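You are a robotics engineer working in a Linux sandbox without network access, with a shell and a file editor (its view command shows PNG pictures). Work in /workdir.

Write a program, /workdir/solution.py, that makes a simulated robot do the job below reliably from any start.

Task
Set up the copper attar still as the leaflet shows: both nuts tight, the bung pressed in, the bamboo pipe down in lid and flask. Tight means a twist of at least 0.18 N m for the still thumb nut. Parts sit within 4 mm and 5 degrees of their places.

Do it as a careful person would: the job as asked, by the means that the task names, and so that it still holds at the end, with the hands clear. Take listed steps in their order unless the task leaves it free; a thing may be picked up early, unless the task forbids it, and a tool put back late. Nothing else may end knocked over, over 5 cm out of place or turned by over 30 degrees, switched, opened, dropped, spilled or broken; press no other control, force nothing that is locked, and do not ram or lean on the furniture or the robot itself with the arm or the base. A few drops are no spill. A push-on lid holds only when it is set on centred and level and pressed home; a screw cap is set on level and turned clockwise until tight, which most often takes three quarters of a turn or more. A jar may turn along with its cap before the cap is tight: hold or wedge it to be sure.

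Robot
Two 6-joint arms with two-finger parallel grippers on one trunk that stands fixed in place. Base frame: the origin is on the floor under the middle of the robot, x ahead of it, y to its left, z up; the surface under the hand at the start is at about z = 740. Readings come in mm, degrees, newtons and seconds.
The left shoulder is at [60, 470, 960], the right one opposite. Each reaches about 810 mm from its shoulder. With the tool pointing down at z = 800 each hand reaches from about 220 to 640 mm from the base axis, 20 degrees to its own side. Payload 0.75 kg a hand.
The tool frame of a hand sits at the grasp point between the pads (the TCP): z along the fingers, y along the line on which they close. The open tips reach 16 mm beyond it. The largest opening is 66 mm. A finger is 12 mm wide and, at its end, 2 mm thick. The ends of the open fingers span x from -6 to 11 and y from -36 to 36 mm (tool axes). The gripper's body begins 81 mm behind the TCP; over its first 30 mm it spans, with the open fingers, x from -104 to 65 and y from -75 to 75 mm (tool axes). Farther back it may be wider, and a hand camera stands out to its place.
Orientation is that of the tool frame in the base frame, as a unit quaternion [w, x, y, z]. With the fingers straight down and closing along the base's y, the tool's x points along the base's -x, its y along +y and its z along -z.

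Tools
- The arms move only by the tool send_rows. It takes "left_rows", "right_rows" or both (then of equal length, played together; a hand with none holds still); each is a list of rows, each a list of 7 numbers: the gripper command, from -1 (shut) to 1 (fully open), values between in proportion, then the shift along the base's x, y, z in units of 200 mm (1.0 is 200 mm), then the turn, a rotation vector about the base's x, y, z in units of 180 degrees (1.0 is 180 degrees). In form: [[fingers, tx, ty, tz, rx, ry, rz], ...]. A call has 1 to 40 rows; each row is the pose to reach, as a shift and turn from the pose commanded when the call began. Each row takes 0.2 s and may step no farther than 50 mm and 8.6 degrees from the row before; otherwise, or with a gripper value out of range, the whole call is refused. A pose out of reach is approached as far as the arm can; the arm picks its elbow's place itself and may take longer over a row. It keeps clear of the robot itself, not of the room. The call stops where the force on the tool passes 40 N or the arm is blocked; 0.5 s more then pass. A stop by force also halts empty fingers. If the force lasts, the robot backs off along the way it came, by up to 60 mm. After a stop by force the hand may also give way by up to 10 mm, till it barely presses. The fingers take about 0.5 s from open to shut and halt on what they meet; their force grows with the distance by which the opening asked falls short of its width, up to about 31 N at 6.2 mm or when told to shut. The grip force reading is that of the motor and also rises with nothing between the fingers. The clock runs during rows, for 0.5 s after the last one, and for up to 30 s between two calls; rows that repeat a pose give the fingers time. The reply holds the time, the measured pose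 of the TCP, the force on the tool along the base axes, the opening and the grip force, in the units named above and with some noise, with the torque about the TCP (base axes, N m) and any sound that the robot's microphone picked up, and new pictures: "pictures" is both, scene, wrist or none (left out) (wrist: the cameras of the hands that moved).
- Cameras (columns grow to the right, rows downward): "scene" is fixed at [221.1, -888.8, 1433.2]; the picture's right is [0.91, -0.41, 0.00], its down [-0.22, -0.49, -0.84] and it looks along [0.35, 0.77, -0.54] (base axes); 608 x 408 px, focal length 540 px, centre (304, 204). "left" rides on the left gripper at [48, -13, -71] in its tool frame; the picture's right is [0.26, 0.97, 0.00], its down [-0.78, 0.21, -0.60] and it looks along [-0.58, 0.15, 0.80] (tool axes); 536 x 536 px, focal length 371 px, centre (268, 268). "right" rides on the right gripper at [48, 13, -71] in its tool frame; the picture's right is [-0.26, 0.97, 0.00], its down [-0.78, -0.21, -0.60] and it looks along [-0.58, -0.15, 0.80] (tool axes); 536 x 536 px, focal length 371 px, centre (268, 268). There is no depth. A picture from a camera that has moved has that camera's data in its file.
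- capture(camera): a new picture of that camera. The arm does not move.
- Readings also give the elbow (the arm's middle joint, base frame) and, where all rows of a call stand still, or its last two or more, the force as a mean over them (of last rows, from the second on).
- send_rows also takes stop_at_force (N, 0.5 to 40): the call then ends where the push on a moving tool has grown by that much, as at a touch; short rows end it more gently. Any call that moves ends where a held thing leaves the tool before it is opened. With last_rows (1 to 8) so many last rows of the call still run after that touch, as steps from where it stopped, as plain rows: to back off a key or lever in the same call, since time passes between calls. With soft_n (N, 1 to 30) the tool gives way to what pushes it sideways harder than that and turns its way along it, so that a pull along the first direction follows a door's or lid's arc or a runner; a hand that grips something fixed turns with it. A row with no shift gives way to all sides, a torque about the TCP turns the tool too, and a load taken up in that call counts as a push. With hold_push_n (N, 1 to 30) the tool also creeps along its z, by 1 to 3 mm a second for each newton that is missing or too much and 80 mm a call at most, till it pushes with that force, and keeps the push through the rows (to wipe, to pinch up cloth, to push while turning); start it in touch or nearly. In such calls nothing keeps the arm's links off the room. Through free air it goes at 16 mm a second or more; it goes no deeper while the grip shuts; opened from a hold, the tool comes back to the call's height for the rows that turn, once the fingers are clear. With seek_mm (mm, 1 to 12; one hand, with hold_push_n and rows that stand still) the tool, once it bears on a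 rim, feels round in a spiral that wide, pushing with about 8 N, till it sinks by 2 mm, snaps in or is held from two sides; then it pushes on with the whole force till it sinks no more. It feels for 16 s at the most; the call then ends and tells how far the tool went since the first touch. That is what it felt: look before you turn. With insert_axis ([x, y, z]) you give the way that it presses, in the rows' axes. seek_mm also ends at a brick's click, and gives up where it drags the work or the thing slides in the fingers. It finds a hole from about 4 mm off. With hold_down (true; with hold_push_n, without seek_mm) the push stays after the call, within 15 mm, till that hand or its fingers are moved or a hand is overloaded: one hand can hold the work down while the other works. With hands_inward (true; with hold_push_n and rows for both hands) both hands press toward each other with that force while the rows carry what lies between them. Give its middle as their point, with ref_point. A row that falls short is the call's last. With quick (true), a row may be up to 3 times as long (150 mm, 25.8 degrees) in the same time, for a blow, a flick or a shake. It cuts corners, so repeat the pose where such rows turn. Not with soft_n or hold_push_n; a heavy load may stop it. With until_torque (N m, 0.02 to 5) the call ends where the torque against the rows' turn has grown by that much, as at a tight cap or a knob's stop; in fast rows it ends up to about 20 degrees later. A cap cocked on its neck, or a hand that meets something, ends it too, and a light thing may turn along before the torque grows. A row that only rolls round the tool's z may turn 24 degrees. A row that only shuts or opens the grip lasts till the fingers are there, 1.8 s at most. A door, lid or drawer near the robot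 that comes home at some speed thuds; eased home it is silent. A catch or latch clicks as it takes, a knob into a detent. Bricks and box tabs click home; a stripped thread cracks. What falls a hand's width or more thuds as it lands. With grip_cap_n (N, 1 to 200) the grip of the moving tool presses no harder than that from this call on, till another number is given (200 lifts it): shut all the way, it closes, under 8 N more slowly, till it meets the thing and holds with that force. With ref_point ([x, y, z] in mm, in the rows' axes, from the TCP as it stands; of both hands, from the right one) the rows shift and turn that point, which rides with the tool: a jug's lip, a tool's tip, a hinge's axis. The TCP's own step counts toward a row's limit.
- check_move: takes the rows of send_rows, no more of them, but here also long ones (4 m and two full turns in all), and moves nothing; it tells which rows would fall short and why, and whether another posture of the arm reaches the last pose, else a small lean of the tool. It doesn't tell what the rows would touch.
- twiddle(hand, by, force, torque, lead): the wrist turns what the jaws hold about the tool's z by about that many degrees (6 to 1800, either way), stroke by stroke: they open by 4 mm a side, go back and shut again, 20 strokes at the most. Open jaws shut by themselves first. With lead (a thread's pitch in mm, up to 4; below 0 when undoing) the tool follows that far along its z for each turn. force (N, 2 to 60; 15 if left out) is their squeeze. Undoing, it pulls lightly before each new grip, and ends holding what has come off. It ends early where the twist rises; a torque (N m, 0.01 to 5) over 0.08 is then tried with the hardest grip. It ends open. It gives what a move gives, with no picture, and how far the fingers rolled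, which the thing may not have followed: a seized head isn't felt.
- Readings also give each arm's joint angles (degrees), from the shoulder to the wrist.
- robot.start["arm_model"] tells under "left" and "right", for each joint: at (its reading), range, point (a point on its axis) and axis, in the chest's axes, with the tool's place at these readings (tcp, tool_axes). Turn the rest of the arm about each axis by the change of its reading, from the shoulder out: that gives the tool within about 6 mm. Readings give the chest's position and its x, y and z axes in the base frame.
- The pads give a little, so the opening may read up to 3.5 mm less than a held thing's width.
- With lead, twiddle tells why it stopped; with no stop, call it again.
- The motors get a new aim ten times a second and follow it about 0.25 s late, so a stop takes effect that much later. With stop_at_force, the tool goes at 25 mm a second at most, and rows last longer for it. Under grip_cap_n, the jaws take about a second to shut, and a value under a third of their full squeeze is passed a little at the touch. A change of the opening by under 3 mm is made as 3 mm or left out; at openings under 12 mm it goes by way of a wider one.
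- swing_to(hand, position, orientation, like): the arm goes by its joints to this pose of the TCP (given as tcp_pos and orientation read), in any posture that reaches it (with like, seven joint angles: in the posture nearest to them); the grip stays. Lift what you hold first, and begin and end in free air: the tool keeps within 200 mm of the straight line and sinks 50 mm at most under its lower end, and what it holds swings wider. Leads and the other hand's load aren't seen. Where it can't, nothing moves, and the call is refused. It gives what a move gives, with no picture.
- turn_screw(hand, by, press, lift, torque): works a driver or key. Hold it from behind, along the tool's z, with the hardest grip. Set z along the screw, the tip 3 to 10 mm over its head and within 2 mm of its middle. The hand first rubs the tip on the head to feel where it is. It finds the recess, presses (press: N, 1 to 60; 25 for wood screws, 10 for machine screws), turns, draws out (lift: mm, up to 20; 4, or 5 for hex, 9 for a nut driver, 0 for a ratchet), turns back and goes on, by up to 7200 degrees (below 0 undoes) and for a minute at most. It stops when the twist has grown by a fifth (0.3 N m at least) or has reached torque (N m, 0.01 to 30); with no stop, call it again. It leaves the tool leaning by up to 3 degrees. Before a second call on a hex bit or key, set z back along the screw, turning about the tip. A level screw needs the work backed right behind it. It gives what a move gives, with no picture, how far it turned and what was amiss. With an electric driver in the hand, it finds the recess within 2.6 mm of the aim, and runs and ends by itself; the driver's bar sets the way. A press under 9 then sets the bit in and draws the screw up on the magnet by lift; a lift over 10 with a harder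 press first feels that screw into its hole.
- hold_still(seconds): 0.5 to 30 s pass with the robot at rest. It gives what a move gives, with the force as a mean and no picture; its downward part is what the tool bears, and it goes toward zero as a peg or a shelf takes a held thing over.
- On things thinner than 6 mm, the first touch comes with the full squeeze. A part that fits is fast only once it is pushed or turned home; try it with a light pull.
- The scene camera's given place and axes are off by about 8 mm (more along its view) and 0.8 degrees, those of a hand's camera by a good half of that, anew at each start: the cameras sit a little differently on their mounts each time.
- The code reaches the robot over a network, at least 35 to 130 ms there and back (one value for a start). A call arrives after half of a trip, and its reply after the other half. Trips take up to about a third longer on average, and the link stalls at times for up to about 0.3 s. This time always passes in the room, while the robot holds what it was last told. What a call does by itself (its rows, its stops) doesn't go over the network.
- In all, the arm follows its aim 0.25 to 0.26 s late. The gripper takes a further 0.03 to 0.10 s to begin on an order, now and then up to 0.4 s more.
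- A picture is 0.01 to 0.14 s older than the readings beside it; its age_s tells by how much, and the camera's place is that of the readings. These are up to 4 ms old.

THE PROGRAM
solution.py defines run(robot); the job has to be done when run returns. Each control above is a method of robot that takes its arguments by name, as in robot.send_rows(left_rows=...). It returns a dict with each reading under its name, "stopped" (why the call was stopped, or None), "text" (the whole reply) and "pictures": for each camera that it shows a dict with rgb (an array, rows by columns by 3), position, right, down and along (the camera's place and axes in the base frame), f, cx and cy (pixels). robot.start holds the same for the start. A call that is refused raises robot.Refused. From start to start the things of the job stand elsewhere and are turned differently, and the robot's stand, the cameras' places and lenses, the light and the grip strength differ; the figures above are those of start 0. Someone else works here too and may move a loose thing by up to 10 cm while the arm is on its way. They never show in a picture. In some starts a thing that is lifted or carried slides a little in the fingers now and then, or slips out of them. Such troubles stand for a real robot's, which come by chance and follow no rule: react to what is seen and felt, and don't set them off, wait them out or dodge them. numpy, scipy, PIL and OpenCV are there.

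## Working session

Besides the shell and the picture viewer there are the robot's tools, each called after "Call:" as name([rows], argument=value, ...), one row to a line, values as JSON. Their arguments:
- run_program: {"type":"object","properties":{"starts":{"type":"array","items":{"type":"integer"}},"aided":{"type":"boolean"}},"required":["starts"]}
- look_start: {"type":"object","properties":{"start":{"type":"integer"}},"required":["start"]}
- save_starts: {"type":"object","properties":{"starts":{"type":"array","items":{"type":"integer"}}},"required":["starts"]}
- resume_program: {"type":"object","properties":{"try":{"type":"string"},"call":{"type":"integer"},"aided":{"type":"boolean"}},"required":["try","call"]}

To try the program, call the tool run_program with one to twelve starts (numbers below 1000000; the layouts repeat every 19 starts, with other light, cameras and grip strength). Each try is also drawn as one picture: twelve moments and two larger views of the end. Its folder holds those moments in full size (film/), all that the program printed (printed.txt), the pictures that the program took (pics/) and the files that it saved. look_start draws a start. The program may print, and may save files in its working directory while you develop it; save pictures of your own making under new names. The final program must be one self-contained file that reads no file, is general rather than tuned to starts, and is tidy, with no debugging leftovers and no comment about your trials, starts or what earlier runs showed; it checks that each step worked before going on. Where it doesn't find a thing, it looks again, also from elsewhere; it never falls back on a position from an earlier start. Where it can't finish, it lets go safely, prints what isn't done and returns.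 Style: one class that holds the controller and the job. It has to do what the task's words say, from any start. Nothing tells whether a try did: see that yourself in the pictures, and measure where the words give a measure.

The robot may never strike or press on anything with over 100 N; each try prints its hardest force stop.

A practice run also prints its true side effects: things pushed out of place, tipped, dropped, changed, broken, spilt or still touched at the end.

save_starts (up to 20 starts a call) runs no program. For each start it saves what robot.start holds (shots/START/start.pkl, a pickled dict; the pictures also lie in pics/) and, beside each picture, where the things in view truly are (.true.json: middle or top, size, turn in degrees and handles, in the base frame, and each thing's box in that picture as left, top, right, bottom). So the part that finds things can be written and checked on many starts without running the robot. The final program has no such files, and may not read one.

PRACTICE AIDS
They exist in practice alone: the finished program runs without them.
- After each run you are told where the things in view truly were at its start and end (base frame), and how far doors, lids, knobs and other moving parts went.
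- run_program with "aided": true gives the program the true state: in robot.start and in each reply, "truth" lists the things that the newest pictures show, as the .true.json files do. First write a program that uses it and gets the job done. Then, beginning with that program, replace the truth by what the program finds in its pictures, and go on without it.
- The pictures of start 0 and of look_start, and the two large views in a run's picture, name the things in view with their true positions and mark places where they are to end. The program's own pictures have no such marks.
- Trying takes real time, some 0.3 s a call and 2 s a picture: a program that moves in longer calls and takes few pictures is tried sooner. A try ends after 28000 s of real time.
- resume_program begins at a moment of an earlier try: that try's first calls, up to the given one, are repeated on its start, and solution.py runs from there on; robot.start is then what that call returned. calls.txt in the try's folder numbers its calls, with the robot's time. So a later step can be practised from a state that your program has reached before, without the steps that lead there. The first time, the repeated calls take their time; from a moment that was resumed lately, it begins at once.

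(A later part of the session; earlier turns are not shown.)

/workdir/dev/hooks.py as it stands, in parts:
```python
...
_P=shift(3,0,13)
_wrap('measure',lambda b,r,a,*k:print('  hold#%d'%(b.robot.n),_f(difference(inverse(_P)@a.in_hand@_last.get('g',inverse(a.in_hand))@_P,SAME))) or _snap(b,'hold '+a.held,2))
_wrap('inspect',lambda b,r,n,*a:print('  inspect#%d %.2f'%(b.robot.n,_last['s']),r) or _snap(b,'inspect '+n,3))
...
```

```bash
cd /workdir; cat src/i_class_job.py src/z_run.py; cat src/e_job_data.py
```

```text
    # ------------------------------------------------------------ the job

    def get_ready(self, name, again):
        """Finds the parts, and sees to it that the pot won't cut off the way to a nut."""
        self.take_stock()
        for nut in NUTS:
            behind = (self.things[nut].pose - self.seat_pose("pot"))[:2, 3] if nut in self.things else (0, 0)
            if behind[X] > 0 and length(behind) < 180:
                self.persist(self.fetch, nut)

    def fetch(self, name, again):
        self.locate(name)
        self.move_aside(name, self.plan(name, aside=True))

    def move_aside(self, name, plan):
        self.pick(name, plan)
        self.measure(plan.arm, at_seat=False)
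        self.set_down(plan.arm, plan.spot)
        if lean(plan.spot) > 5:
            self.things[name].pose = shift(*apply(plan.spot, shape_of(name).middle)[:2], TABLE)
            self.locate(name)

    def uncover(self, name):
        """Takes away any loose nut that lies on a part or leans against it."""
        def covers(nut):
            over, under = (apply(self.things[of].pose, shape_of(of).points[::2]) for of in (nut, name))
            return (cdist(over, under[under[:, Z] < over[:, Z].max() - 4]) < 3).any()

        for nut in NUTS:
            if nut in self.things and nut not in (name, *self.built) and covers(nut):
                self.locate(nut)
                if covers(nut):
                    self.move_aside(nut, self.plan(nut, aside=True))

    def install(self, name, again):
        """Takes a part from wherever it is to its seat, by way of the other hand if need be."""
        if again or name not in self.things or name in NUTS:
            self.locate(name)
        if again and name == "pipe" and self.misfit(name)[0] > 100:
            self.centre("pot", again)
            self.line_up("flask", again)
        if not self.sits(name, SEATS[name].proud):
            if again < ATTEMPTS / 2:
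                self.uncover(name)
            plan = self.plan(name)
            for _ in range(4):
                if plan.spot is not None:
                    self.move_aside(name, plan)
                    plan = self.plan(name)
            self.pick(name, plan)
            self.put_in(name, plan)
            self.let_go(plan.arm, plan.hold.opening)
            if not self.inspect(name, SEATS[name].proud):
                raise RuntimeError(f"the {name} hasn't stayed in its seat")
        self.built.append(name)

    def clamp(self, name, again):
        """Runs the handier nut almost down, so that the lid stays level, and then tightens both."""
        if again:
            self.centre("pot", 6)
        near, far = sorted(NUTS, key=lambda nut: self.things[nut].pose[X, 3])
        for nut, turns in ((near, EASY_TURNS), (far, MOST_TURNS), (near, MOST_TURNS)):
            while self.threads[nut].turns < turns and not self.is_tight(nut):
                self.screw(nut, turns)
        self.see_pot()
        for nut in NUTS:
            if not (self.is_tight(nut) and self.sits(nut, 1, 6)):
                self.threads[nut].turns, self.threads[nut].excess = FEWEST_TURNS, 0.0
                raise RuntimeError(f"the {nut} isn't down and tight on the {name}")

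    def centre(self, name, again):
        """Sets the closed pot straight by its spout, if turning the nuts has shifted it."""
        for leeway in 0.4 * np.arange(4) + again:
            pot, spout = self.see_pot() - np.array([FIRE_X, 0])
            DEBUG and print("  pot", np.round(pot, 1), np.round(spout, 1))
            if self.sits(name, 1, 9) and max(length(pot), length(spout)) < 3.2 + leeway / 3 and spout[X] < leeway - 0.5:
                return
            pose = self.things[name].pose
            seated = facing_like(self.seat_pose(name) @ shift(-0.8, 0, 1), pose)
            self.nudge("lid", seated @ inverse(pose), 4, apply(inverse(SEATS["lid"].at), LUGS))
            self.things[name].pose = seated
        raise RuntimeError(f"the {name} doesn't sit straight in the stove")

    def press_home(self, name, again):
        """Presses on the bung's head with the fingertips till it snaps in."""
        if again:
            self.locate(name)
        plan = self.plan(name, change=SAME)
        arm = plan.arm
        self.approach(name, plan)
        arm.opening = 24
        on_top = self.things[name].pose @ shift(z=10.5) @ plan.grasp
        self.lower(arm, on_top, 4, FINGERTIPS, 1)
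        self.lower(arm, on_top, -6, FINGERTIPS)
        snapped = self.press(arm, PRESS_FORCE)
        self.rise(arm, 50)
        self.set_fingers(arm, 66)
        if not (self.inspect(name, -1) and (snapped or again)):
            raise RuntimeError(f"the {name} may not be right in")

    def line_up(self, name, again):
        """Shifts tub and flask within their play, till the bung is as far from the spout as the pipe needs."""
        for leeway in 0.15 * np.arange(6) + again:
            spout, tub, flask = self.see_receiver()
            DEBUG and print("  span", np.round(spout, 1), np.round(tub, 1), np.round(flask, 1))
            way = np.array([np.clip(spout[X] + SPAN, TUB_X - 2, TUB_X + 2.6), 0]) - flask
            if not self.sits(name, 0, 6):
                change = self.seat_pose(name) @ inverse(self.things[name].pose)
                self.nudge(name, about(self.seat_pose(name)[:3, 3], turn(Z, -heading(change))) @ change, 4)
            elif abs(way[X]) < 1 + leeway and length(flask - (TUB_X, 0)) < 3.6:
                return
            elif (flask + way - tub)[X] > 2.2 or abs(tub[Y]) > 1.8:
                self.nudge("tub", self.along_stove((TUB_X + 1.8, 0) - tub), 0)
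            else:
                self.nudge(name, self.along_stove(way + 0.7 * unit(way)), 3)
        raise RuntimeError(f"the {name} doesn't line up with the spout")

    def free_hands(self):
        """Leaves what is held in its seat or on the table, and draws the hands back."""
        for arm in self.arms:
            name = arm.held
            if name and self.reading(arm, "finger_gap") > arm.plan.hold.width - 6 and name not in self.built \
                    and not self.near_seat(name):
                self.failed_tilts[name].append(lean(arm.plan.grasp @ DOWN))
                maps = self.free_room(name)
                spots = sorted(self.free_spots(name, maps),
                               key=lambda spot: abs(length((spot[:3, 3] - shoulder(arm.side))[:2]) - 400))
                for arm.in_hand, spot in itertools.product((arm.in_hand, inverse(arm.plan.grasp)), spots + [arm.plan.source]):
                    with contextlib.suppress(RuntimeError):
                        if arm.held:
                            self.set_down(arm, spot)
            if arm.held or not arm.parked and arm.opening < 66:
                self.let_go(arm)

    def persist(self, step, name):
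        """Does a step, and begins it afresh where it goes wrong; tells whether it got done."""
        for again in range(ATTEMPTS):
            try:
                step(name, again)
                return True
            except (RuntimeError, self.robot.Refused) as trouble:
                print(f"Setback: {trouble}.")
                with contextlib.suppress(RuntimeError, self.robot.Refused):
                    self.free_hands()
        return False

    def run(self):
        after = {NUTS[-1]: [(self.clamp, "lid"), (self.centre, "pot")],
                 "bung": [(self.press_home, "bung"), (self.line_up, "flask")]}
        steps = [(self.get_ready, "parts")]
        for name in SEATS:
            steps += [(self.install, name), *after.get(name, ())]
        while steps and self.persist(*steps[0]):
            del steps[0]
        for arm in self.arms * 2:
            with contextlib.suppress(RuntimeError, self.robot.Refused):
                self.park(arm)
        undone = ", ".join(f"{step.__name__.replace('_', ' ')} {name}" for step, name in steps)
        print(f"Not done: {undone}." if steps else "The still is set up.")


def run(robot):
    StillBuilder(robot).run()
# ---------------------------------------------------------------- the job

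# Arm poses, as reach_pose takes them.
PARKED = (-10, 270, 1090, 0, 0)
FACING_WALL = ((0, 540, 1080, 52, 0), (12, 520, 1130, 58, 0), (-12, 520, 1130, 58, 0))
SURVEY = ((0, 520, 1120, 20, -150), (30, 480, 960, 25, -150), (10, 460, 1120, 20, -130),
          (-15, 240, 1080, -15, -60), (10, 260, 1060, -15, 20), (60, 220, 1120, -10, 10),
          (50, 400, 960, 0, -20), (70, 420, 1080, -15, 70), (50, 560, 1040, 40, 120),
          (10, 600, 1100, 35, 150))
LANDMARKS = ("stove", "lid", "pot", "tub", "flask", "basket", "ring")
NUTS = ("nut 1", "nut 2")
KNOB = 11.3 * UP
STANDS_AT = {"pipe": (12,), "nut 1": (0, 10), "nut 2": (0, 10)}

# The share of an outline that has to agree with the pictures.
SEEN, SURE = 0.45, 0.7

# How freely a fit may shift and turn a thing, along and about x, y and z.
SLIDING = np.array([60, 60, 0, 0, 0, 30.0])
PERCHED = np.array([0, 0, 5, 0, 0, 0.0])
TUMBLING = np.array([20, 20, 10, 40, 40, 40.0])
IN_FINGERS = np.array([2, 0.7, 2, 3, 6, 5.0])
IN_SEAT = np.array([4, 4, 4, 4, 4, 4.0])
ON_STUD = np.array([3, 3, 2, 1, 1, 0.0])
ROCKED = np.array([2, 4, 2, 1, 12, 2.0])
NUDGED = np.array([4, 4, 1, 0.5, 0.5, 2])


def grip(tips, width, on=SAME, spare=7.0, cost=0.0, rake=0.0):
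    """A place to hold a part: the height of the fingertips in a frame on it, and its width between them.

    With rake, the hand stays that far to one side, and the farther finger draws the part in.
    """
    return Record(at=on @ shift(0, rake, tips), width=width, opening=width + 2 * (spare + abs(rake)), cost=cost, rake=rake)


PIPE_BAR = shift(z=91.8) @ turn(Y, 10.5)
GRIPS = dict(
    burner=[grip(8, 43.5, spare=5), grip(21.5, 17, spare=5, cost=2)],
    pot=[grip(82, 15, shift(y=54 * s)) for s in BOTH],
    sieve=[grip(68, 9.6), grip(73, 9.6, cost=3)],
    basket=[grip(45, 19), grip(49, 19, spare=5, cost=3)],
    ring=[grip(1.5, 10.8, shift(y=55.6 * s), spare=5) for s in BOTH],
    lid=[grip(35, 26)],
    nut=[grip(7.5, 25.5, spare=5),
         *(grip(tips, 25.5, turn(X, -skew * s), spare=4, cost=12 + skew, rake=16 * s)
           for s in BOTH for tips, skew in ((10, 2), (11.2, 8), (12.5, 9)))],
    tub=[grip(tips, 3.2, shift(0, 55.7 * s, 44) @ turn(X, -7.5 * s), cost=tips / 2) for s in BOTH for tips in (0, 9)],
    flask=[grip(98, 29.5, spare=9)],
    bung=[grip(13.5, 34, spare=6)],
    pipe=[grip(-9, 16, PIPE_BAR @ shift(x) @ turn(X, roll) @ turn(Z, flip), 15, x / 10 + abs(roll) / 8)
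          for x in (0, 40) for roll in (-40, -20, 0, 20, 40) for flip in (0, 180)])
GRIP_TILTS = np.arange(-70, 71, 5)
GRIP_YAWS = np.arange(0, 360, 10)
RIGHTING_COST = 30


def seat(base, at, gate, play, top=None, keys=((0, 0, 0),), short=0.0, proud=0.0, sunk=0.0):
    """Where a part belongs on another.

    Gate and top are heights over that place: at the gate the part's key points thread in, with
    so much play, and below the top it can't come in sideways. It is let go short of the place
    where the fingers can't follow it down; it may stand proud till it is screwed or pressed home,
    or be sunk by its own weight.
    """
    return Record(base=base, at=at, gate=gate, play=play, top=top or gate, keys=np.array(keys, float),
                  short=short, proud=proud, sunk=sunk)


LUGS = np.array([(0, 70 * s, 30) for s in BOTH])
# The leaflet's steps, in their order.
SEATS = {
    "burner": seat("stove", shift(FIRE_X, 0, 15), 4.5, 2, top=80, short=1.5),
    "pot": seat("stove", shift(FIRE_X - 1.2, 0, 55), 12, 2.5, top=35, keys=LUGS),
    "sieve": seat("pot", shift(z=4), 78, 3, top=110),
    "basket": seat("sieve", shift(z=20.3), 70, 3, top=90),
    "ring": seat("pot", shift(z=93.2), 6.5, 1.4, top=20, short=4.2),
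    "lid": seat("pot", shift(z=101.2), 20, 1, keys=[(0, STUD_Y * s, 0) for s in BOTH]),
    "nut 1": seat("pot", shift(0, STUD_Y, 104.2), 17, 1, short=6.5, proud=9),
    "nut 2": seat("pot", shift(0, -STUD_Y, 104.2), 17, 1, short=6.5, proud=9),
    "tub": seat("stove", shift(TUB_X + 1.2, 0, 14), 7, 2),
    "flask": seat("tub", shift(1.2, 0, 4), 6.5, 2, top=60),
    "bung": seat("flask", shift(z=113.2), 12, 1, proud=6),
    "pipe": seat("bung", shift(0.7, 0, 2) @ turn(Y, -0.7), 22, 1.6, keys=[(LEG_X, 0, 0), (-LEG_X, 0, 56)], sunk=4.5)}
# The bung has no stop for the pipe, which stays level only if spout and bung are this far apart.
SPAN = 2 * LEG_X + 4
# Parts that shift as one once they are in place.
STACKS = (("pot", "sieve", "basket", "ring", *NUTS), ("flask", "bung"))
HOVER, CRUISING = 20, TABLE + 155
ATTEMPTS = 8
PRESS_FORCE = 32
FINGERTIPS = np.array([(3, 15 * s, 14) for s in BOTH])
HANGING = turn(Y, -0.8) @ DOWN @ shift(-3, 0, -13)  # the tool, with its wrist plumb over its pads
PITCH, TIGHT = 1.0, 0.18
EASY_TURNS, FEWEST_TURNS, MOST_TURNS = 5, 5.8, 10
STROKE_STEP, NUT_OPENING, NUT_SQUEEZE = 5, 34, 18


def grips_of(name):
    return GRIPS[name.split()[0]]


def grasps_of(name):
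    """Every way to hold a part, by grip, tilt and yaw: the tool's pose on the part, and a cost."""
    alone, shape = shift(500, 0, TABLE + 300), shape_of(name)
    maps = height_maps([Record(shape=shape, pose=alone)] * (name != "pipe"))
    yaws = GRIP_YAWS[:1] if shape.period == 360 else GRIP_YAWS
    poses, costs = [], []
    for hold, tilt in itertools.product(grips_of(name), GRIP_TILTS):
        slant = np.radians(min(abs(tilt), 60))
        pad = shift(z=3 * np.cos(slant) + 5.5 * np.sin(slant))
        poses.append(turn(Z, yaws) @ hold.at @ pad @ turn(Y, -tilt) @ HANGING)
        costs.append(hold.cost + crowding(maps, alone @ poses[-1], body_points(0), hold.opening))
    layout = (-1, len(GRIP_TILTS), len(yaws))
    return np.reshape(poses, layout + (4, 4)), np.reshape(costs, layout)


def crowding(maps, poses, body, opening):
    """A cost for how near the hand comes to things at each pose."""
    for_body = {-4: np.inf, -2: 90, 0: 30, 2: 10, 4: 4, 6: 1.5, 10: 0.5, 16: 0}
    for_fingers = {-4: np.inf, -2: 50, 0: 8, 2: 3, 4: 1, 6: 0.4, 10: 0.1, 16: 0}
    margins = zip(clearance(maps, carried(poses, body)), clearance(maps, carried(poses, finger_points(opening)), False))
    return np.array([for_body[a] + for_fingers[b] for a, b in margins])


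def best_by_symmetry(costs, period):
    """For each grasp, the least cost among those that the part's symmetry makes the same."""
    step = max(period // 10, 1)
    return np.min([np.roll(costs, k, axis=-1) for k in range(0, len(GRIP_YAWS), step)], axis=0)
```

```bash
cd /workdir; sed -i "s/_wrap('measure',lambda b,r,a,\*k:/_wrap('measure',lambda b,r,a,*k,**kw:/" dev/hooks.py; grep -n "_wrap('measure'" dev/hooks.py | cut -c1-80; grep -n "saved" runs/055_start124/dev.txt; awk '/saved clamp_lid/{f=1} f' runs/055_start124/dev.txt | head -90 | cut -c1-400
```

```text
42:_wrap('measure',lambda b,r,a,*k,**kw:print('  hold#%d'%(b.robot.n),_f(differe
2:== saved get_r_parts call 0 t=0 cpu 0
5:== saved insta_burner call 62 t=111 cpu 37
15:== saved insta_pot call 114 t=220 cpu 43
25:== saved insta_sieve call 158 t=289 cpu 50
35:== saved insta_basket call 209 t=380 cpu 56
45:== saved insta_ring call 251 t=455 cpu 66
56:== saved insta_lid call 302 t=546 cpu 79
67:== saved insta_nut 1 call 361 t=642 cpu 91
79:== saved insta_nut 2 call 416 t=746 cpu 110
91:== saved clamp_lid call 475 t=859 cpu 127
== saved clamp_lid call 475 t=859 cpu 127
  nut 1 [0.36, 0.75] 19.4/0.9 8.0/1.1 4.4/1.0 -1.3/0.9 |  nut 1 [0.87, 0.89] 1.3/0.4 -0.8/0.7 | 0.11 0.10 end#487 0.29 [-0.3  1.6 -0.3] 24.5 [471.7  38.2 905.3]
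 -1.6/2.3 -1.6/1.5 | 0.16 0.15 end#493 0.58 [-2.1 -0.6 -0.9] 24.8 [471.7  38.2 905.3]
  nut 1 [0.46, 0.91] -1.7/0.8 | 0.07 0.13 end#499 0.87 [ 0.7  1.3 -0.7] 24.5 [469.   39.2 906. ]
 | 0.10 0.14 end#503 1.17 [ 0.5  0.5 -0.4] 24.8 [469.   39.2 906. ]
  nut 1 [0.84, 0.9] | 0.10 0.14 end#508 1.46 [-0.6 -0.2  0. ] 24.5 [468.4  40.3 905.6]
 | 0.10 0.12 end#512 1.75 [-0.7  0.3  0.2] 24.8 [468.4  40.3 905.6]
  nut 1 [0.41, 0.89] | 0.12 0.07 end#517 2.04 [1. 0. 0.] 24.5 [466.7  41.3 904.7]
 | 0.17 0.09 end#521 2.33 [1.4 0.9 0.3] 24.8 [466.7  41.3 904.7]
  nut 1 [0.91, 0.89] | 0.09 0.11 end#526 2.62 [ 1.4  1.4 -0.9] 24.5 [466.6  41.5 904.7]
 | 0.11 0.09 end#530 2.92 [1.4 1.3 0. ] 24.8 [466.6  41.5 904.7]
  nut 1 [0.92, 0.91] | 0.11 0.11 end#535 3.21 [ 1.6  1.5 -0.9] 24.5 [466.4  41.2 904.5]
 | 0.11 0.14 end#539 3.50 [1.6 1.5 0.2] 24.8 [466.4  41.2 904.5]
  nut 1 [0.92, 0.87] | 0.15 0.17 end#544 3.79 [ 1.9  1.4 -0.5] 24.5 [466.   41.1 904.3]
 | 0.12 0.08 end#548 4.08 [ 2.2  1.7 -0.7] 24.8 [466.   41.1 904.3]
  nut 1 [0.92, 0.9] | 0.14 0.10 end#553 4.37 [2.  1.5 0.4] 24.5 [465.8  41.1 904.2]
 | 0.10 0.10 end#557 4.67 [1.9 1.9 0.4] 24.8 [465.8  41.1 904.2]
  nut 1 [0.77, 0.91] | 0.11 0.12 end#562 4.96 [2.1 2.  1.1] 24.5 [466.   41.9 902.5]
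 | 0.10 end#565 5.01 [ 0.9 -0.2 -0.6] 24.8 [466.   41.9 902.5]
  nut 2 [0.9, 0.9] 19.9/5.1 9.4/1.9 5.6/1.9 2.4/1.1!1 -2.5/1.2 -2.8/1.5 1.7/0.9 |  nut 2 [0.94, 0.91] 0.2/3.7 0.1/1.8 | 0.11 end#583 0.08 [-0.8  3.7  2.9] 25.6 [611.7  35.7 906.6]
 | 0.08 end#585 0.17 [-1.   1.8  1.3] 25.6 [611.7  35.7 906.6]
 | 0.10 end#587 0.25 [0.2 2.4 1.8] 25.6 [611.7  35.7 906.6]
 | 0.07 end#589 0.33 [0.1 1.6 0.8] 25.9 [611.7  35.7 906.6]
 | 0.08 end#591 0.42 [0.1 3.6 1.8] 25.6 [611.7  35.7 906.6]
  nut 2 [0.93, 0.91] | 0.08 end#595 0.50 [0.2 2.2 2.3] 25.2 [611.8  35.7 906.6]
 | 0.08 end#597 0.58 [-0.1  2.2  1.9] 25.2 [611.8  35.7 906.6]
 | 0.07 end#599 0.67 [-0.   4.3  1.3] 25.2 [611.8  35.7 906.6]
 | 0.10 end#601 0.75 [0.5 2.1 0.8] 25.6 [611.8  35.7 906.6]
 | 0.10 end#603 0.83 [0.3 4.3 1.5] 25.2 [611.8  35.7 906.6]
  nut 2 [0.85, 0.91] | 0.07 end#607 0.92 [-0.1  4.   0.9] 25.6 [614.1  35.8 905.9]
 | 0.12 end#609 1.00 [-0.5  3.1  0.6] 25.6 [614.1  35.8 905.9]
 | 0.09 end#611 1.08 [0.4 4.  2.1] 25.2 [614.1  35.8 905.9]
 | 0.06 end#613 1.17 [-0.   3.8  2.2] 25.2 [614.1  35.8 905.9]
 | 0.11 end#615 1.25 [0.9 3.3 2.1] 25.6 [614.1  35.8 905.9]
  nut 2 [0.91, 0.88] | 0.09 end#619 1.33 [0.3 4.1 2.2] 25.2 [614.3  36.4 905.9]
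 | 0.06 end#621 1.42 [-1.   1.   0.7] 25.6 [614.3  36.4 905.9]
 | 0.09 end#623 1.50 [0.2 4.  1.8] 25.2 [614.3  36.4 905.9]
 | 0.08 end#625 1.58 [0.1 3.  1.9] 25.2 [614.3  36.4 905.9]
 | 0.11 end#627 1.67 [0.3 2.8 1.9] 25.2 [614.3  36.4 905.9]
  nut 2 [0.91, 0.9] | 0.09 end#631 1.75 [0.1 2.1 1.1] 25.2 [614.3  36.7 905.7]
 | 0.12 end#633 1.83 [0.8 4.4 2.6] 24.8 [614.3  36.7 905.7]
 |Setback: the left arm stopped: stopped in row 4 (left hand): the held thing left the tool; the commanded pose is now the measured one.
  stove [0.93, 0.91]  lid [0.58, 0.87]  lid [0.93, 0.89]  nut 1 [0.89, 0.86]  nut 2 [0.44, 0.9]  pot [0.1 4.4] [-0.9  4.4]
  misfit 5.0 z0.7 t0.3
  nut 2 [0.9, 0.88] 17.5/3.1 3.0/0.7 2.0/1.1 1.8/0.7 1.2/1.3 |  nut 2 [0.91, 0.91] -1.3/4.6 1.6/2.3 -2.4/1.3 | 0.12 end#658 1.90 [-0.5  2.5 -1. ] 26.3 [620.7  34.7 904.3]
 | 0.10 end#660 1.97 [0.8 3.8 0.2] 25.9 [620.7  34.7 904.3]
 | 0.11 end#662 2.04 [-0.2  2.8  0.7] 25.9 [620.7  34.7 904.3]
 | 0.10 end#664 2.11 [0.3 2.8 1. ] 25.6 [620.7  34.7 904.3]
 -0.3/1.9 -0.1/0.8 | 0.06 end#668 2.18 [1.2 3.  1.2] 25.6 [620.7  34.7 904.3]
 | 0.07 end#670 2.25 [0.6 2.3 2.5] 25.6 [620.7  34.7 904.3]
  nut 2 [0.91, 0.87] 1.4/1.1 -3.0/0.9 -2.5/0.5 -2.6/0.4 -4.2/1.7 9.3/0.1 2.6/0.9 -0.6/0.5 | 0.13 end#682 2.32 [0.3 1.  0.2] 26.3 [620.5  34.9 904. ]
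 | 0.11 end#684 2.39 [0.9 2.2 0.9] 26.3 [620.5  34.9 904. ]
 | 0.11 end#686 2.46 [1.  1.5 2.2] 25.9 [620.5  34.9 904. ]
 | -0.01 end#688 2.53 [0.9 1.  0.8] 25.6 [620.5  34.9 904. ]
 | 0.08 end#690 2.60 [-0.2  1.1  0.8] 25.6 [620.5  34.9 904. ]
 | 0.09 end#692 2.67 [0.9 2.2 1.7] 25.6 [620.5  34.9 904. ]
  nut 2 [0.93, 0.89] | 0.08 end#696 2.74 [0.4 1.1 2.1] 25.6 [620.4  35.1 903.9]
 | 0.09 end#698 2.81 [-0.5  0.9  0.6] 25.9 [620.4  35.1 903.9]
 -0.1/1.8 | 0.09 end#701 2.88 [0.3 2.4 1. ] 26.3 [620.4  35.1 903.9]
 | 0.08 end#703 2.94 [0.4 2.3 1.3] 25.9 [620.4  35.1 903.9]
 -0.9/2.1 -1.4/1.2 | 0.09 end#707 3.01 [ 0.5  2.7 -0.5] 25.6 [620.4  35.1 903.9]
 | 0.14 end#709 3.08 [0.7 3.  0.8] 25.6 [620.4  35.1 903.9]
  nut 2 [0.67, 0.89] | 0.10 end#713 3.15 [0.5 1.5 0.8] 25.9 [621.2  36.2 903. ]
 | 0.05 end#715 3.22 [0.2 1.9 0.6] 26.3 [621.2  36.2 903. ]
 | 0.10 end#717 3.29 [ 0.3  2.1 -0.3] 25.9 [621.2  36.2 903. ]
 | 0.08 end#719 3.36 [0.2 3.8 0.2] 25.9 [621.2  36.2 903. ]
 | 0.12 end#721 3.43 [ 0.6  3.2 -0.3] 25.6 [621.2  36.2 903. ]
 | 0.10 end#723 3.50 [0.9 3.3 0.1] 25.9 [621.2  36.2 903. ]
  nut 2 [0.4, 0.9] | 0.11 end#727 3.57 [1.  1.9 1.9] 25.2 [618.1  40.8 903.3]
 | 0.09 end#729 3.64 [0.4 2.9 2. ] 25.2 [618.1  40.8 903.3]
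 | 0.05 end#731 3.71 [-1.1 -0.2  2.6] 24.5 [618.1  40.8 903.3]
 | 0.05 end#733 3.78 [-0.   3.3  2. ] 24.8 [618.1  40.8 903.3]
 |Setback: the left arm stopped: stopped in row 4 (left hand): the held thing left the tool; the commanded pose is now the measured one.
  stove [0.87, 0.84]  lid [0.4, 0.81]  lid [0.93, 0.91]  nut 1 [0.74, 0.73]  nut 2 [0.46, 0.9]  pot [-1.5  5. ] [-1.8  5.7]
  misfit 5.8 z1.0 t0.3
 plan lid left cost 6.6 tilt 31 w 26 at (551,40,897) lean 0 
  confirm#751 0.95 36.6/4.1!2 31.6/0.4!1 18.5/1.9 11.2/0.7!1 8.2/0.2 8.2/0.2 6.1/0.0 |  confirm#759 0.96 2.8/0.4 2.7/0.4 -1.5/0.6 | 0.5/4.3 1.8/3.8 1.8/3.8 2.3/2.2 | 1.6/2.7 1.7/3.2 1.6/1.7 1.5/0.8 2.0/4.4 2.9/2.5 2.9/2.5 3.4/1.3 | 1.6/3.6 1.8/2.5 1.9/2.3 1.7/3.1 0.9/2.7 0.8/2.2 0.7/2.2Setback: the left arm stopped: stopped in row 2 (left hand): the held thing left the tool; the commanded pose is 
  stove [0.82, 0.79]  lid [0.26, 0.79]  lid [0.93, 0.9]  nut 1 [0.73, 0.84]  nut 2 [0.54, 0.87]  pot [29.1  2.8] [28.1  2.7]
  misfit 4.1 z4.1 t23.0
 plan lid left cost 12.6 tilt 54 w 26 at (548,10,894) lean 23 
  confirm#801 0.93 28.6/4.0 12.0/1.6 11.0/1.1 10.6/1.0 4.8/0.4 |  confirm#807 0.96 3.9/0.4 -1.6/0.6 | 2.2/3.9 3.1/2.9 3.2/2.7 3.1/2.3 | 2.2/6.2 2.2/5.7 2.6/3.3 2.5/2.3 2.0/2.5 2.6/1.5 | 2.8/0.4 2.7/0.4 2.8/0.2 2.9/1.4 2.4/1.1 2.7/1.8 2.7/2.4 1.9/2.5 |  stove [0.91, 0.87]  lid [0.75, 0.77]  lid [0.93, 0.9]  nut 1 [0.55, 0.79]  nut 2 [0.69, 0.88]  pot [0.3 1.3] [0.3 0.3]
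  misfit 4.9 z0.9 t0.5
  nut 2 [0.91, 0.89] 22.1/2.9 6.3/0.3 4.9/0.3 4.3/0.5 -2.3/1.3 0.1/2.5 2.8/0.3 3.0/0.9 -2.9/0.3 0.6/1.0 |  nut 2 [0.93, 0.92] | 0.08 end#860 3.86 [0.  2.3 1.1] 25.9 [619.7  34.8 901.9]
 | -0.08 end#862 3.94 [0.1 2.3 1. ] 25.6 [619.7  34.8 901.9]
 | 0.09 end#864 4.03 [-0.4  1.3  1.5] 25.6 [619.7  34.8 901.9]
 | 0.03 end#866 4.11 [-0.3  1.4  1. ] 25.6 [619.7  34.8 901.9]
 | 0.10 end#868 4.19 [0.7 4.4 1.6] 25.6 [619.7  34.8 901.9]
  nut 2 [0.44, 0.91] | 0.07 end#872 4.28 [-0.2  2.   1.4] 25.6 [621.2  37.7 902.1]
 | 0.02 end#874 4.36 [-0.7  1.9  0.7] 25.6 [621.2  37.7 902.1]
 | 0.11 end#876 4.44 [-0.3  2.2  0.7] 25.6 [621.2  37.7 902.1]
```

```bash
cd /workdir; cat src/f_class_move.py
```

```text
class StillBuilder:
    """Moves the arms, keeps track of the parts and puts the still together."""

    def __init__(self, robot):
        self.robot = robot
        self.reply = robot.start
        self.arms = [
            Record(name=name, side=side, body=body_points(side), error=np.zeros(18), foot=SAME, tip=SAME,
                   nominal=None, mount=None, lens=None, window=None, grey=None,
                   command=None, aim=None, slack=np.zeros(6), trim=np.zeros(6), drag=3.0, in_step=False,
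                   parked=True, opening=66.0, held=None, in_hand=None, plan=None)
            for name, side in (("left", 1), ("right", -1))]
        self.things = {}
        self.outlying = np.zeros(MAP_CELLS)
        self.built = ["stove"]
        self.searches = 0
        self.failed_tilts = {name: [] for name in SEATS}
        self.threads = {name: Record(turns=0.0, torques=[], excess=0.0) for name in NUTS}

    # ------------------------------------------------------------ moving

    def other(self, arm):
        return self.arms[arm is self.arms[0]]

    def reading(self, arm, what):
        return np.array(self.reply[f"{arm.name}_{what}"])

    def read_pose(self, arm):
        pose = shift(*self.reading(arm, "tcp_pos"))
        pose[:3, :3] = Rotation.from_quat(self.reading(arm, "orientation")[[1, 2, 3, 0]]).as_matrix()
        return pose

    def joints(self, arm):
        return joint_angles(arm.side, self.read_pose(arm))

    def tool(self, arm, joints=None):
        """Where the tool truly is at these joint readings (by default: now)."""
        joints = self.joints(arm) if joints is None else joints
        return arm.foot @ tool_pose(arm.side, joints + arm.error[:6]) @ arm.tip

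    @staticmethod
    def solve(arm, poses):
        """The joint readings at which the tool truly has these poses, as far as the joints allow."""
        low, high = JOINT_LOW - 2, JOINT_HIGH + 2
        joints = joint_angles(arm.side, inverse(arm.foot) @ poses @ inverse(arm.tip), low[2] + arm.error[2])
        return np.clip(joints - arm.error[:6], low, high)

    def reaches(self, arm, pose, within):
        return length((self.tool(arm, self.solve(arm, pose)) - pose)[:3, 3]) < within

    def swing(self, arm, joints):
        """An absolute move through free air, after which the commanded pose is known."""
        pose = tool_pose(arm.side, joints)
        orientation = Rotation.from_matrix(pose[:3, :3]).as_quat()[[3, 0, 1, 2]]
        self.reply = self.robot.swing_to(hand=arm.name, position=pose[:3, 3].tolist(),
                                         orientation=orientation.tolist())
        arm.command, arm.aim, arm.in_step = pose, self.joints(arm), True
        arm.trim = np.zeros(6)

    def lose_step(self, arm):
        """Goes on from where the arm has come to rest, after a call that has ended by itself."""
        arm.aim, arm.trim, arm.in_step = self.joints(arm), np.zeros(6), False
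        arm.command, arm.slack = tool_pose(arm.side, arm.aim - servo_lag(arm.aim)[0]), np.zeros(6)

    def send(self, arm, commands, **options):
        """Plays commanded poses as rows."""
        poses = [arm.command]
        for command in commands:
            poses += self.between(poses[-1], command, 40)
        for first in range(1, len(poses), 20):
            batch = poses[first:first + 20]
            steps = [difference(pose, arm.command) / np.repeat([200, 180], 3) for pose in batch]
            rows = [[float(np.clip(arm.opening / 33 - 1, -1, 1)), *step.tolist()] for step in steps]
            self.reply = self.robot.send_rows(**{f"{arm.name}_rows": rows}, **options)
            arm.command = batch[-1]
            if arm.held:
                self.things[arm.held].pose = self.tool(arm) @ arm.in_hand
            if self.reply["stopped"] or "out of reach" in self.reply["text"]:
                reason = self.reply["stopped"] or "out of reach"
                self.lose_step(arm)
                arm.held = None if "left the tool" in reason else arm.held
                raise RuntimeError(f"the {arm.name} arm stopped: {reason}")

    def follow(self, arm, path, rest=1, **options):
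        """Goes through joint readings, a row for each, allowing for sag and friction."""
        commands = []
        for joints in path:
            arm.slack = np.clip(arm.slack + (joints - arm.aim) / 0.6, -1, 1)
            arm.aim = joints
            sag, friction = servo_lag(joints)
            commands.append(tool_pose(arm.side, joints - sag + friction * arm.slack + arm.trim))
        self.send(arm, commands + commands[-1:] * rest, **options)

    @staticmethod
    def between(start, goal, pace):
        """Poses on the straight way to the goal, at most pace mm or a fifth as many degrees apart."""
        way = difference(goal, start)
        count = int(max(length(way[:3]), 5 * length(way[3:])) / pace) + 1
        return [partway(start, goal, (k + 1) / count) for k in range(count)]

    def glide(self, arm, goal, pace=8, **options):
        """Moves the tool along a straight line."""
        poses = np.array(self.between(self.tool(arm, arm.aim), goal, pace))
        self.follow(arm, self.solve(arm, poses), **options)

    def rise(self, arm, by, pace=6):
        self.glide(arm, shift(z=by) @ self.tool(arm, arm.aim), pace)

    def steer(self, arm, goal, keys):
        """Trims the joints towards a pose; tells whether that still takes no more than free air would.

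        The large joints move in jerks, so the wrist does the fine work.
        """
        joints = self.joints(arm)
        error, screws = self.solve(arm, goal) - joints, joint_screws(arm.side, joints + arm.error[:6])
        sideways = [(screws[:, :3] + np.cross(screws[:, 3:], key))[:, :2] for key in apply(goal, keys)]
        effect = np.hstack([*sideways, 20 * screws[:, 3:]]).T
        reaches = [length((apply(pose, -HAND * UP) - shoulder(arm.side))[:2]) for pose in (goal, self.tool(arm))]
        change = error * np.repeat([abs(error[0]) > 0.2, np.ptp(reaches) > 2.5, 0], [1, 2, 3])
        change[3:] = np.linalg.lstsq(effect[:, 3:], effect @ (error - change), rcond=None)[0]
        arm.slack = np.where(change * arm.slack < -0.05, 0.2 * np.sign(change), arm.slack)
        trim = arm.trim + np.repeat([0.7, 0.5], 3) * change
        free = (abs(trim) < MOST_TRIM).all()
        DEBUG and not free and print(" SAT", np.round(trim, 1), end="")
        arm.trim = trim if free else arm.trim / 2
        return free

    def lower(self, arm, goal, end, keys, within=np.inf, under=2.5, past=-np.inf):
        """Lowers the tool to a height over a pose, or till it is borne; tells the height that it reached.

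        On the way it steers its key points to within this distance of their plumb lines. Where it
        overshoots by more than under, it comes back up, unless it is past the given height.
        """
        def offsets(joints=None):
            return apply(self.tool(arm, joints), keys) - apply(goal, keys)

        if not self.reaches(arm, shift(z=end) @ goal, 15):
            raise RuntimeError(f"the {arm.name} hand can't come straight down")
        aimed, height, behind = offsets(arm.aim)[:, Z].mean(), offsets()[:, Z].mean(), 0.0
        for count in range(22):
            if -under < height - end < 0.8 and length(offsets()[:, :2]).max() < within + 0.05 * count:
                break
            if count and np.isfinite(within) and not self.steer(arm, shift(z=height) @ goal, keys):
                within = np.inf
            step = np.clip(min(height - end, max(0.6 * (height - end), 1.5)), -5, 3 if behind else 16 if count else 6)
            step *= not -under < step < 0.8
            aimed -= step
            self.glide(arm, shift(z=aimed) @ goal, 4)
            before, height = height, offsets()[:, Z].mean()
            behind = behind + step - (before - height) if before - height < 0.6 * step and step > 0 else 0.0
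            push = self.reading(arm, "wrist_force")[Z] - arm.drag
            DEBUG and print(" %.1f/%.1f%s" % (height, length(offsets()[:, :2]).max(), "!%d" % push if push > 1.5 else ""), end="")
            if height < past or behind > 12 or push > (2.5 if behind > 3 else 10):
                break
            if step > 5 and not behind and not arm.held:
                arm.drag += 0.3 * push
            if count > 2 and length(offsets()[:, :2].mean(axis=0)) > 15:
                raise RuntimeError(f"the {arm.name} hand is held off its way")
        DEBUG and print(" |", end="")
        return height

    def straddle(self, arm, goal, within):
        """Brings the open fingers down round a part, and makes sure that they have got there."""
        self.lower(arm, goal, 0, FINGERTIPS, within)
        if length(apply(self.tool(arm), FINGERTIPS) - apply(goal, FINGERTIPS)).max() > 6:
            raise RuntimeError(f"the {arm.name} fingers don't get round the part")

    def feel_for_hole(self, arm):
        """Lets the robot move the held part round on the rim that bears it, till it sinks in."""
        with contextlib.suppress(RuntimeError):
            self.send(arm, [arm.command] * 5, hold_push_n=3, seek_mm=5, insert_axis=[0, 0, -1])
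        self.lose_step(arm)

    def press(self, arm, force):
        """Bears straight down, ever harder, and eases off again; tells whether something snapped in.

        Each joint is told to go as far ahead as its spring needs for a plumb force.
        """
        screws = joint_screws(arm.side, self.joints(arm) + arm.error[:6])
        sinking = -(screws[:, :3] + np.cross(screws[:, 3:], apply(self.tool(arm), FINGERTIPS).mean(axis=0)))[:, Z]
        ahead = np.degrees(sinking) / JOINT_STIFFNESS
        arm.aim, arm.slack = self.joints(arm), np.clip(sinking, -1, 1)
        snapped = False
        for newtons in np.linspace(5, force, 9):
            arm.trim = newtons * ahead
            self.follow(arm, [arm.aim], rest=3)
            DEBUG and print("   press %.0f" % newtons, np.round(self.tool(arm)[:3, 3] - self.tool(arm, arm.aim)[:3, 3], 1), self.reading(arm, "mean force"), self.reading(arm, "finger_gap"))
            if snapped or length(self.reading(arm, "wrist_force")) > 35:
                break
            snapped = "snap" in self.reply.get("heard", "")
        for share in (0.7, 0.5, 0.0):
            arm.trim = share * arm.trim
            self.follow(arm, [arm.aim])
        return snapped

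    def set_fingers(self, arm, opening):
        arm.opening = opening
        self.send(arm, [arm.command] * 3)

    def limbs(self, arm):
        """The arm as things, which block views and ways."""
        tool, gap = self.tool(arm), self.reading(arm, "finger_gap")
        return [Record(shape=FOREARM_SHAPE, pose=joint_frames(arm.side, self.joints(arm))[3]),
                Record(shape=HAND_SHAPE, pose=tool),
                *(Record(shape=FINGER_SHAPE, pose=tool @ turn(Z, angle) @ shift(y=gap / 2)) for angle in (0, 180))]

    def free_room(self, *left_out, beside=None):
        """Height maps of the table, without some things and with a wide berth round an arm."""
        things = [thing for name, thing in self.things.items() if name not in left_out]
        if beside and not beside.parked:
            things += [Record(shape=limb.shape, pose=shift(x, y) @ limb.pose)
                       for limb in self.limbs(beside)[:2] for x in (-20, 20) for y in (-20, 20)]
        return height_maps(things)

    def hand_clearance(self, arm, maps, poses, joints):
        """How clear the hand, its load and the forearm stay at each pose."""
        points = [arm.body, finger_points(self.reading(arm, "finger_gap") if arm.held else 66)]
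        if arm.held:
            points.append(apply(arm.in_hand, self.things[arm.held].shape.points[::4]))
        return clearance(maps, np.hstack([carried(poses, np.vstack(points)), forearm_points(poses, joints)]))

    def raised(self, arm, joints, height):
        """The posture with the tool lifted to a height, and drawn in where the arm is too short."""
        pose = self.tool(arm, joints)
        pose[Z, 3] = max(pose[Z, 3], height)
        inward = -turn(Z, joints[0])[:3, X]
        while self.solve(arm, pose)[2] < min(JOINT_LOW[2], joints[2] - 0.1):
            pose = shift(*inward * 3) @ pose
        return self.solve(arm, pose)

    def route(self, arm, goal, height, pace):
        """Joint readings, a row apart, that lead up to a height, across and down to the goal."""
        stops = np.array([arm.aim, self.raised(arm, arm.aim, height), self.raised(arm, goal, height), goal])
        path = []
        for start, end in zip(stops, stops[1:]):
            way = difference(self.tool(arm, end), self.tool(arm, start))
            extent = max(length(way[:3]), 5 * length(way[3:]), 4 * abs(end - start).max())
            even = np.linspace(0, 1, 2 + int(1.3 * extent / pace))[1:, None]
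            path += list(start + (end - start) * (even - 0.05 * np.sin(2 * np.pi * even)))

    def travel(self, arm, goal, alone=True):
        """Takes the hand to a pose by the lowest route that keeps clear of things."""
        if alone and not self.other(arm).held:
            self.park(self.other(arm))
        arm.parked = False
        if not arm.in_step:
            self.rise(arm, 50)
            self.swing(arm, arm.aim)
        maps, routes = self.free_room(arm.held, beside=self.other(arm)), []
        joints = self.solve(arm, goal)
        hanging = self.tool(arm)[Z, 3] - self.things[arm.held].pose[Z, 3] if arm.held else 0
        lowest = CRUISING + hanging if length((goal - self.tool(arm))[:2, 3]) > 60 else TABLE
        for height in np.arange(lowest, TABLE + 420, 40):
            path = np.vstack([arm.aim, self.route(arm, joints, height, 12)])
            kept = self.hand_clearance(arm, maps, np.array([self.tool(arm, q) for q in path]), path)
            steps = np.arange(len(kept))
            wanted = np.minimum(np.minimum(kept[0] + steps, kept[-1] + steps[::-1]) - 2, MARGINS[-1])
            routes.append((np.maximum(wanted - kept, 0).sum(), height))
            if routes[-1][0] == 0:
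                break
        arm.trim = np.zeros(6)
        self.follow(arm, self.route(arm, joints, min(routes)[1], 24 if arm.held else 38))

    def park(self, arm):
        if not arm.parked:
            self.travel(arm, reach_pose(arm.side, *PARKED), alone=False)
            arm.parked = True
```

```bash
cd /workdir; ls runs/055_start124 | head -40; sed -n '632,638p;733,737p' runs/055_start124/calls.txt | cut -c1-300; cat dev/sh.py; cat dev/x_all.py; cat dev/x_r.py; cat dev/build.sh
```

```text
calls.txt
dev.txt
film
film.png
log.pkl
pics
printed.txt
solution.py
state_clamp_lid.pkl
state_get_r_parts.pkl
state_insta_basket.pkl
state_insta_burner.pkl
state_insta_lid.pkl
state_insta_nut 1.pkl
state_insta_nut 2.pkl
state_insta_pot.pkl
state_insta_ring.pkl
state_insta_sieve.pkl
views.pkl
632 1226.0 s send_rows
633 1228.3 s send_rows
634 1230.9 s send_rows
635 1232.8 s send_rows
636 1234.0 s send_rows
637 1235.4 s send_rows
638 1238.0 s send_rows
733 1414.0 s send_rows
734 1416.4 s send_rows
735 1418.6 s send_rows
736 1419.8 s send_rows
737 1421.2 s send_rows
"""sh.py run call... : overlays of the snapshots"""
from off import *
def snaps(d):
    d='/workdir/runs/'+d;f=open(d+'/views.pkl','rb');pics={e[0]:e[3]['pictures'] for e in load(d) if e[1]=='capture'};out={}
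    while True:
        try: tag,n,s,vs=pickle.load(f)
        except EOFError: return out
        b=StillBuilder(Record(start={}))
        for a,x in zip(b.arms,s['arms']): vars(a).update(x)
        for k,p in s['things'].items(): b.suppose(k,p)
        vars(b).update(s['rest'])
        for c,a,q,gap,lens,bl in vs:
            v=Record(arm=b.arms[a=='right'],joints=q,gap=gap,lens=lens,rgb=pics[c][a]['rgb'],tag=tag,n=c,distances={},blinds=[Record(shape=x,pose=p) for x,p in zip((FOREARM_SHAPE,HAND_SHAPE,FINGER_SHAPE,FINGER_SHAPE),bl)]);out[c]=(b,v)
if __name__=='__main__':
    ims=[];lab=[];sc=float(os.environ.get('SC',1))
    for a in sys.argv[1:]:
        if 'start' in a: S=snaps(a);continue
        b,v=S[max(k for k in S if k<=int(a))];b.develop(v);ims.append(draw(b,v,sc));lab.append('%d %s'%(v.n,v.tag))
    mont(ims,'../v/m.png',int(os.environ.get('C',3)),1,lab)
ATTEMPTS=5
def run(robot):
    b=StillBuilder(Logged(robot));b.run()
ATTEMPTS=4
def run(robot):
    b=resume(robot,'053_start110','line__flask')
    for a in b.arms: b.lose_step(a);a.parked=True;a.opening=66
    b.run()
#!/bin/bash
# concatenates the sources; with an argument, solution.py becomes a dev wrapper round that experiment
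cd /workdir; cat src/*.py > dev/still.py
if [ -n "$1" ]; then (cat dev/still.py; echo; echo "import sys; sys.path.insert(0,'/workdir/dev'); from logw import Logged"; cat dev/hooks.py dev/$1) > solution.py; else grep -v "^ *DEBUG and " dev/still.py > solution.py; fi
python3 -m py_compile solution.py; wc -l solution.py
```

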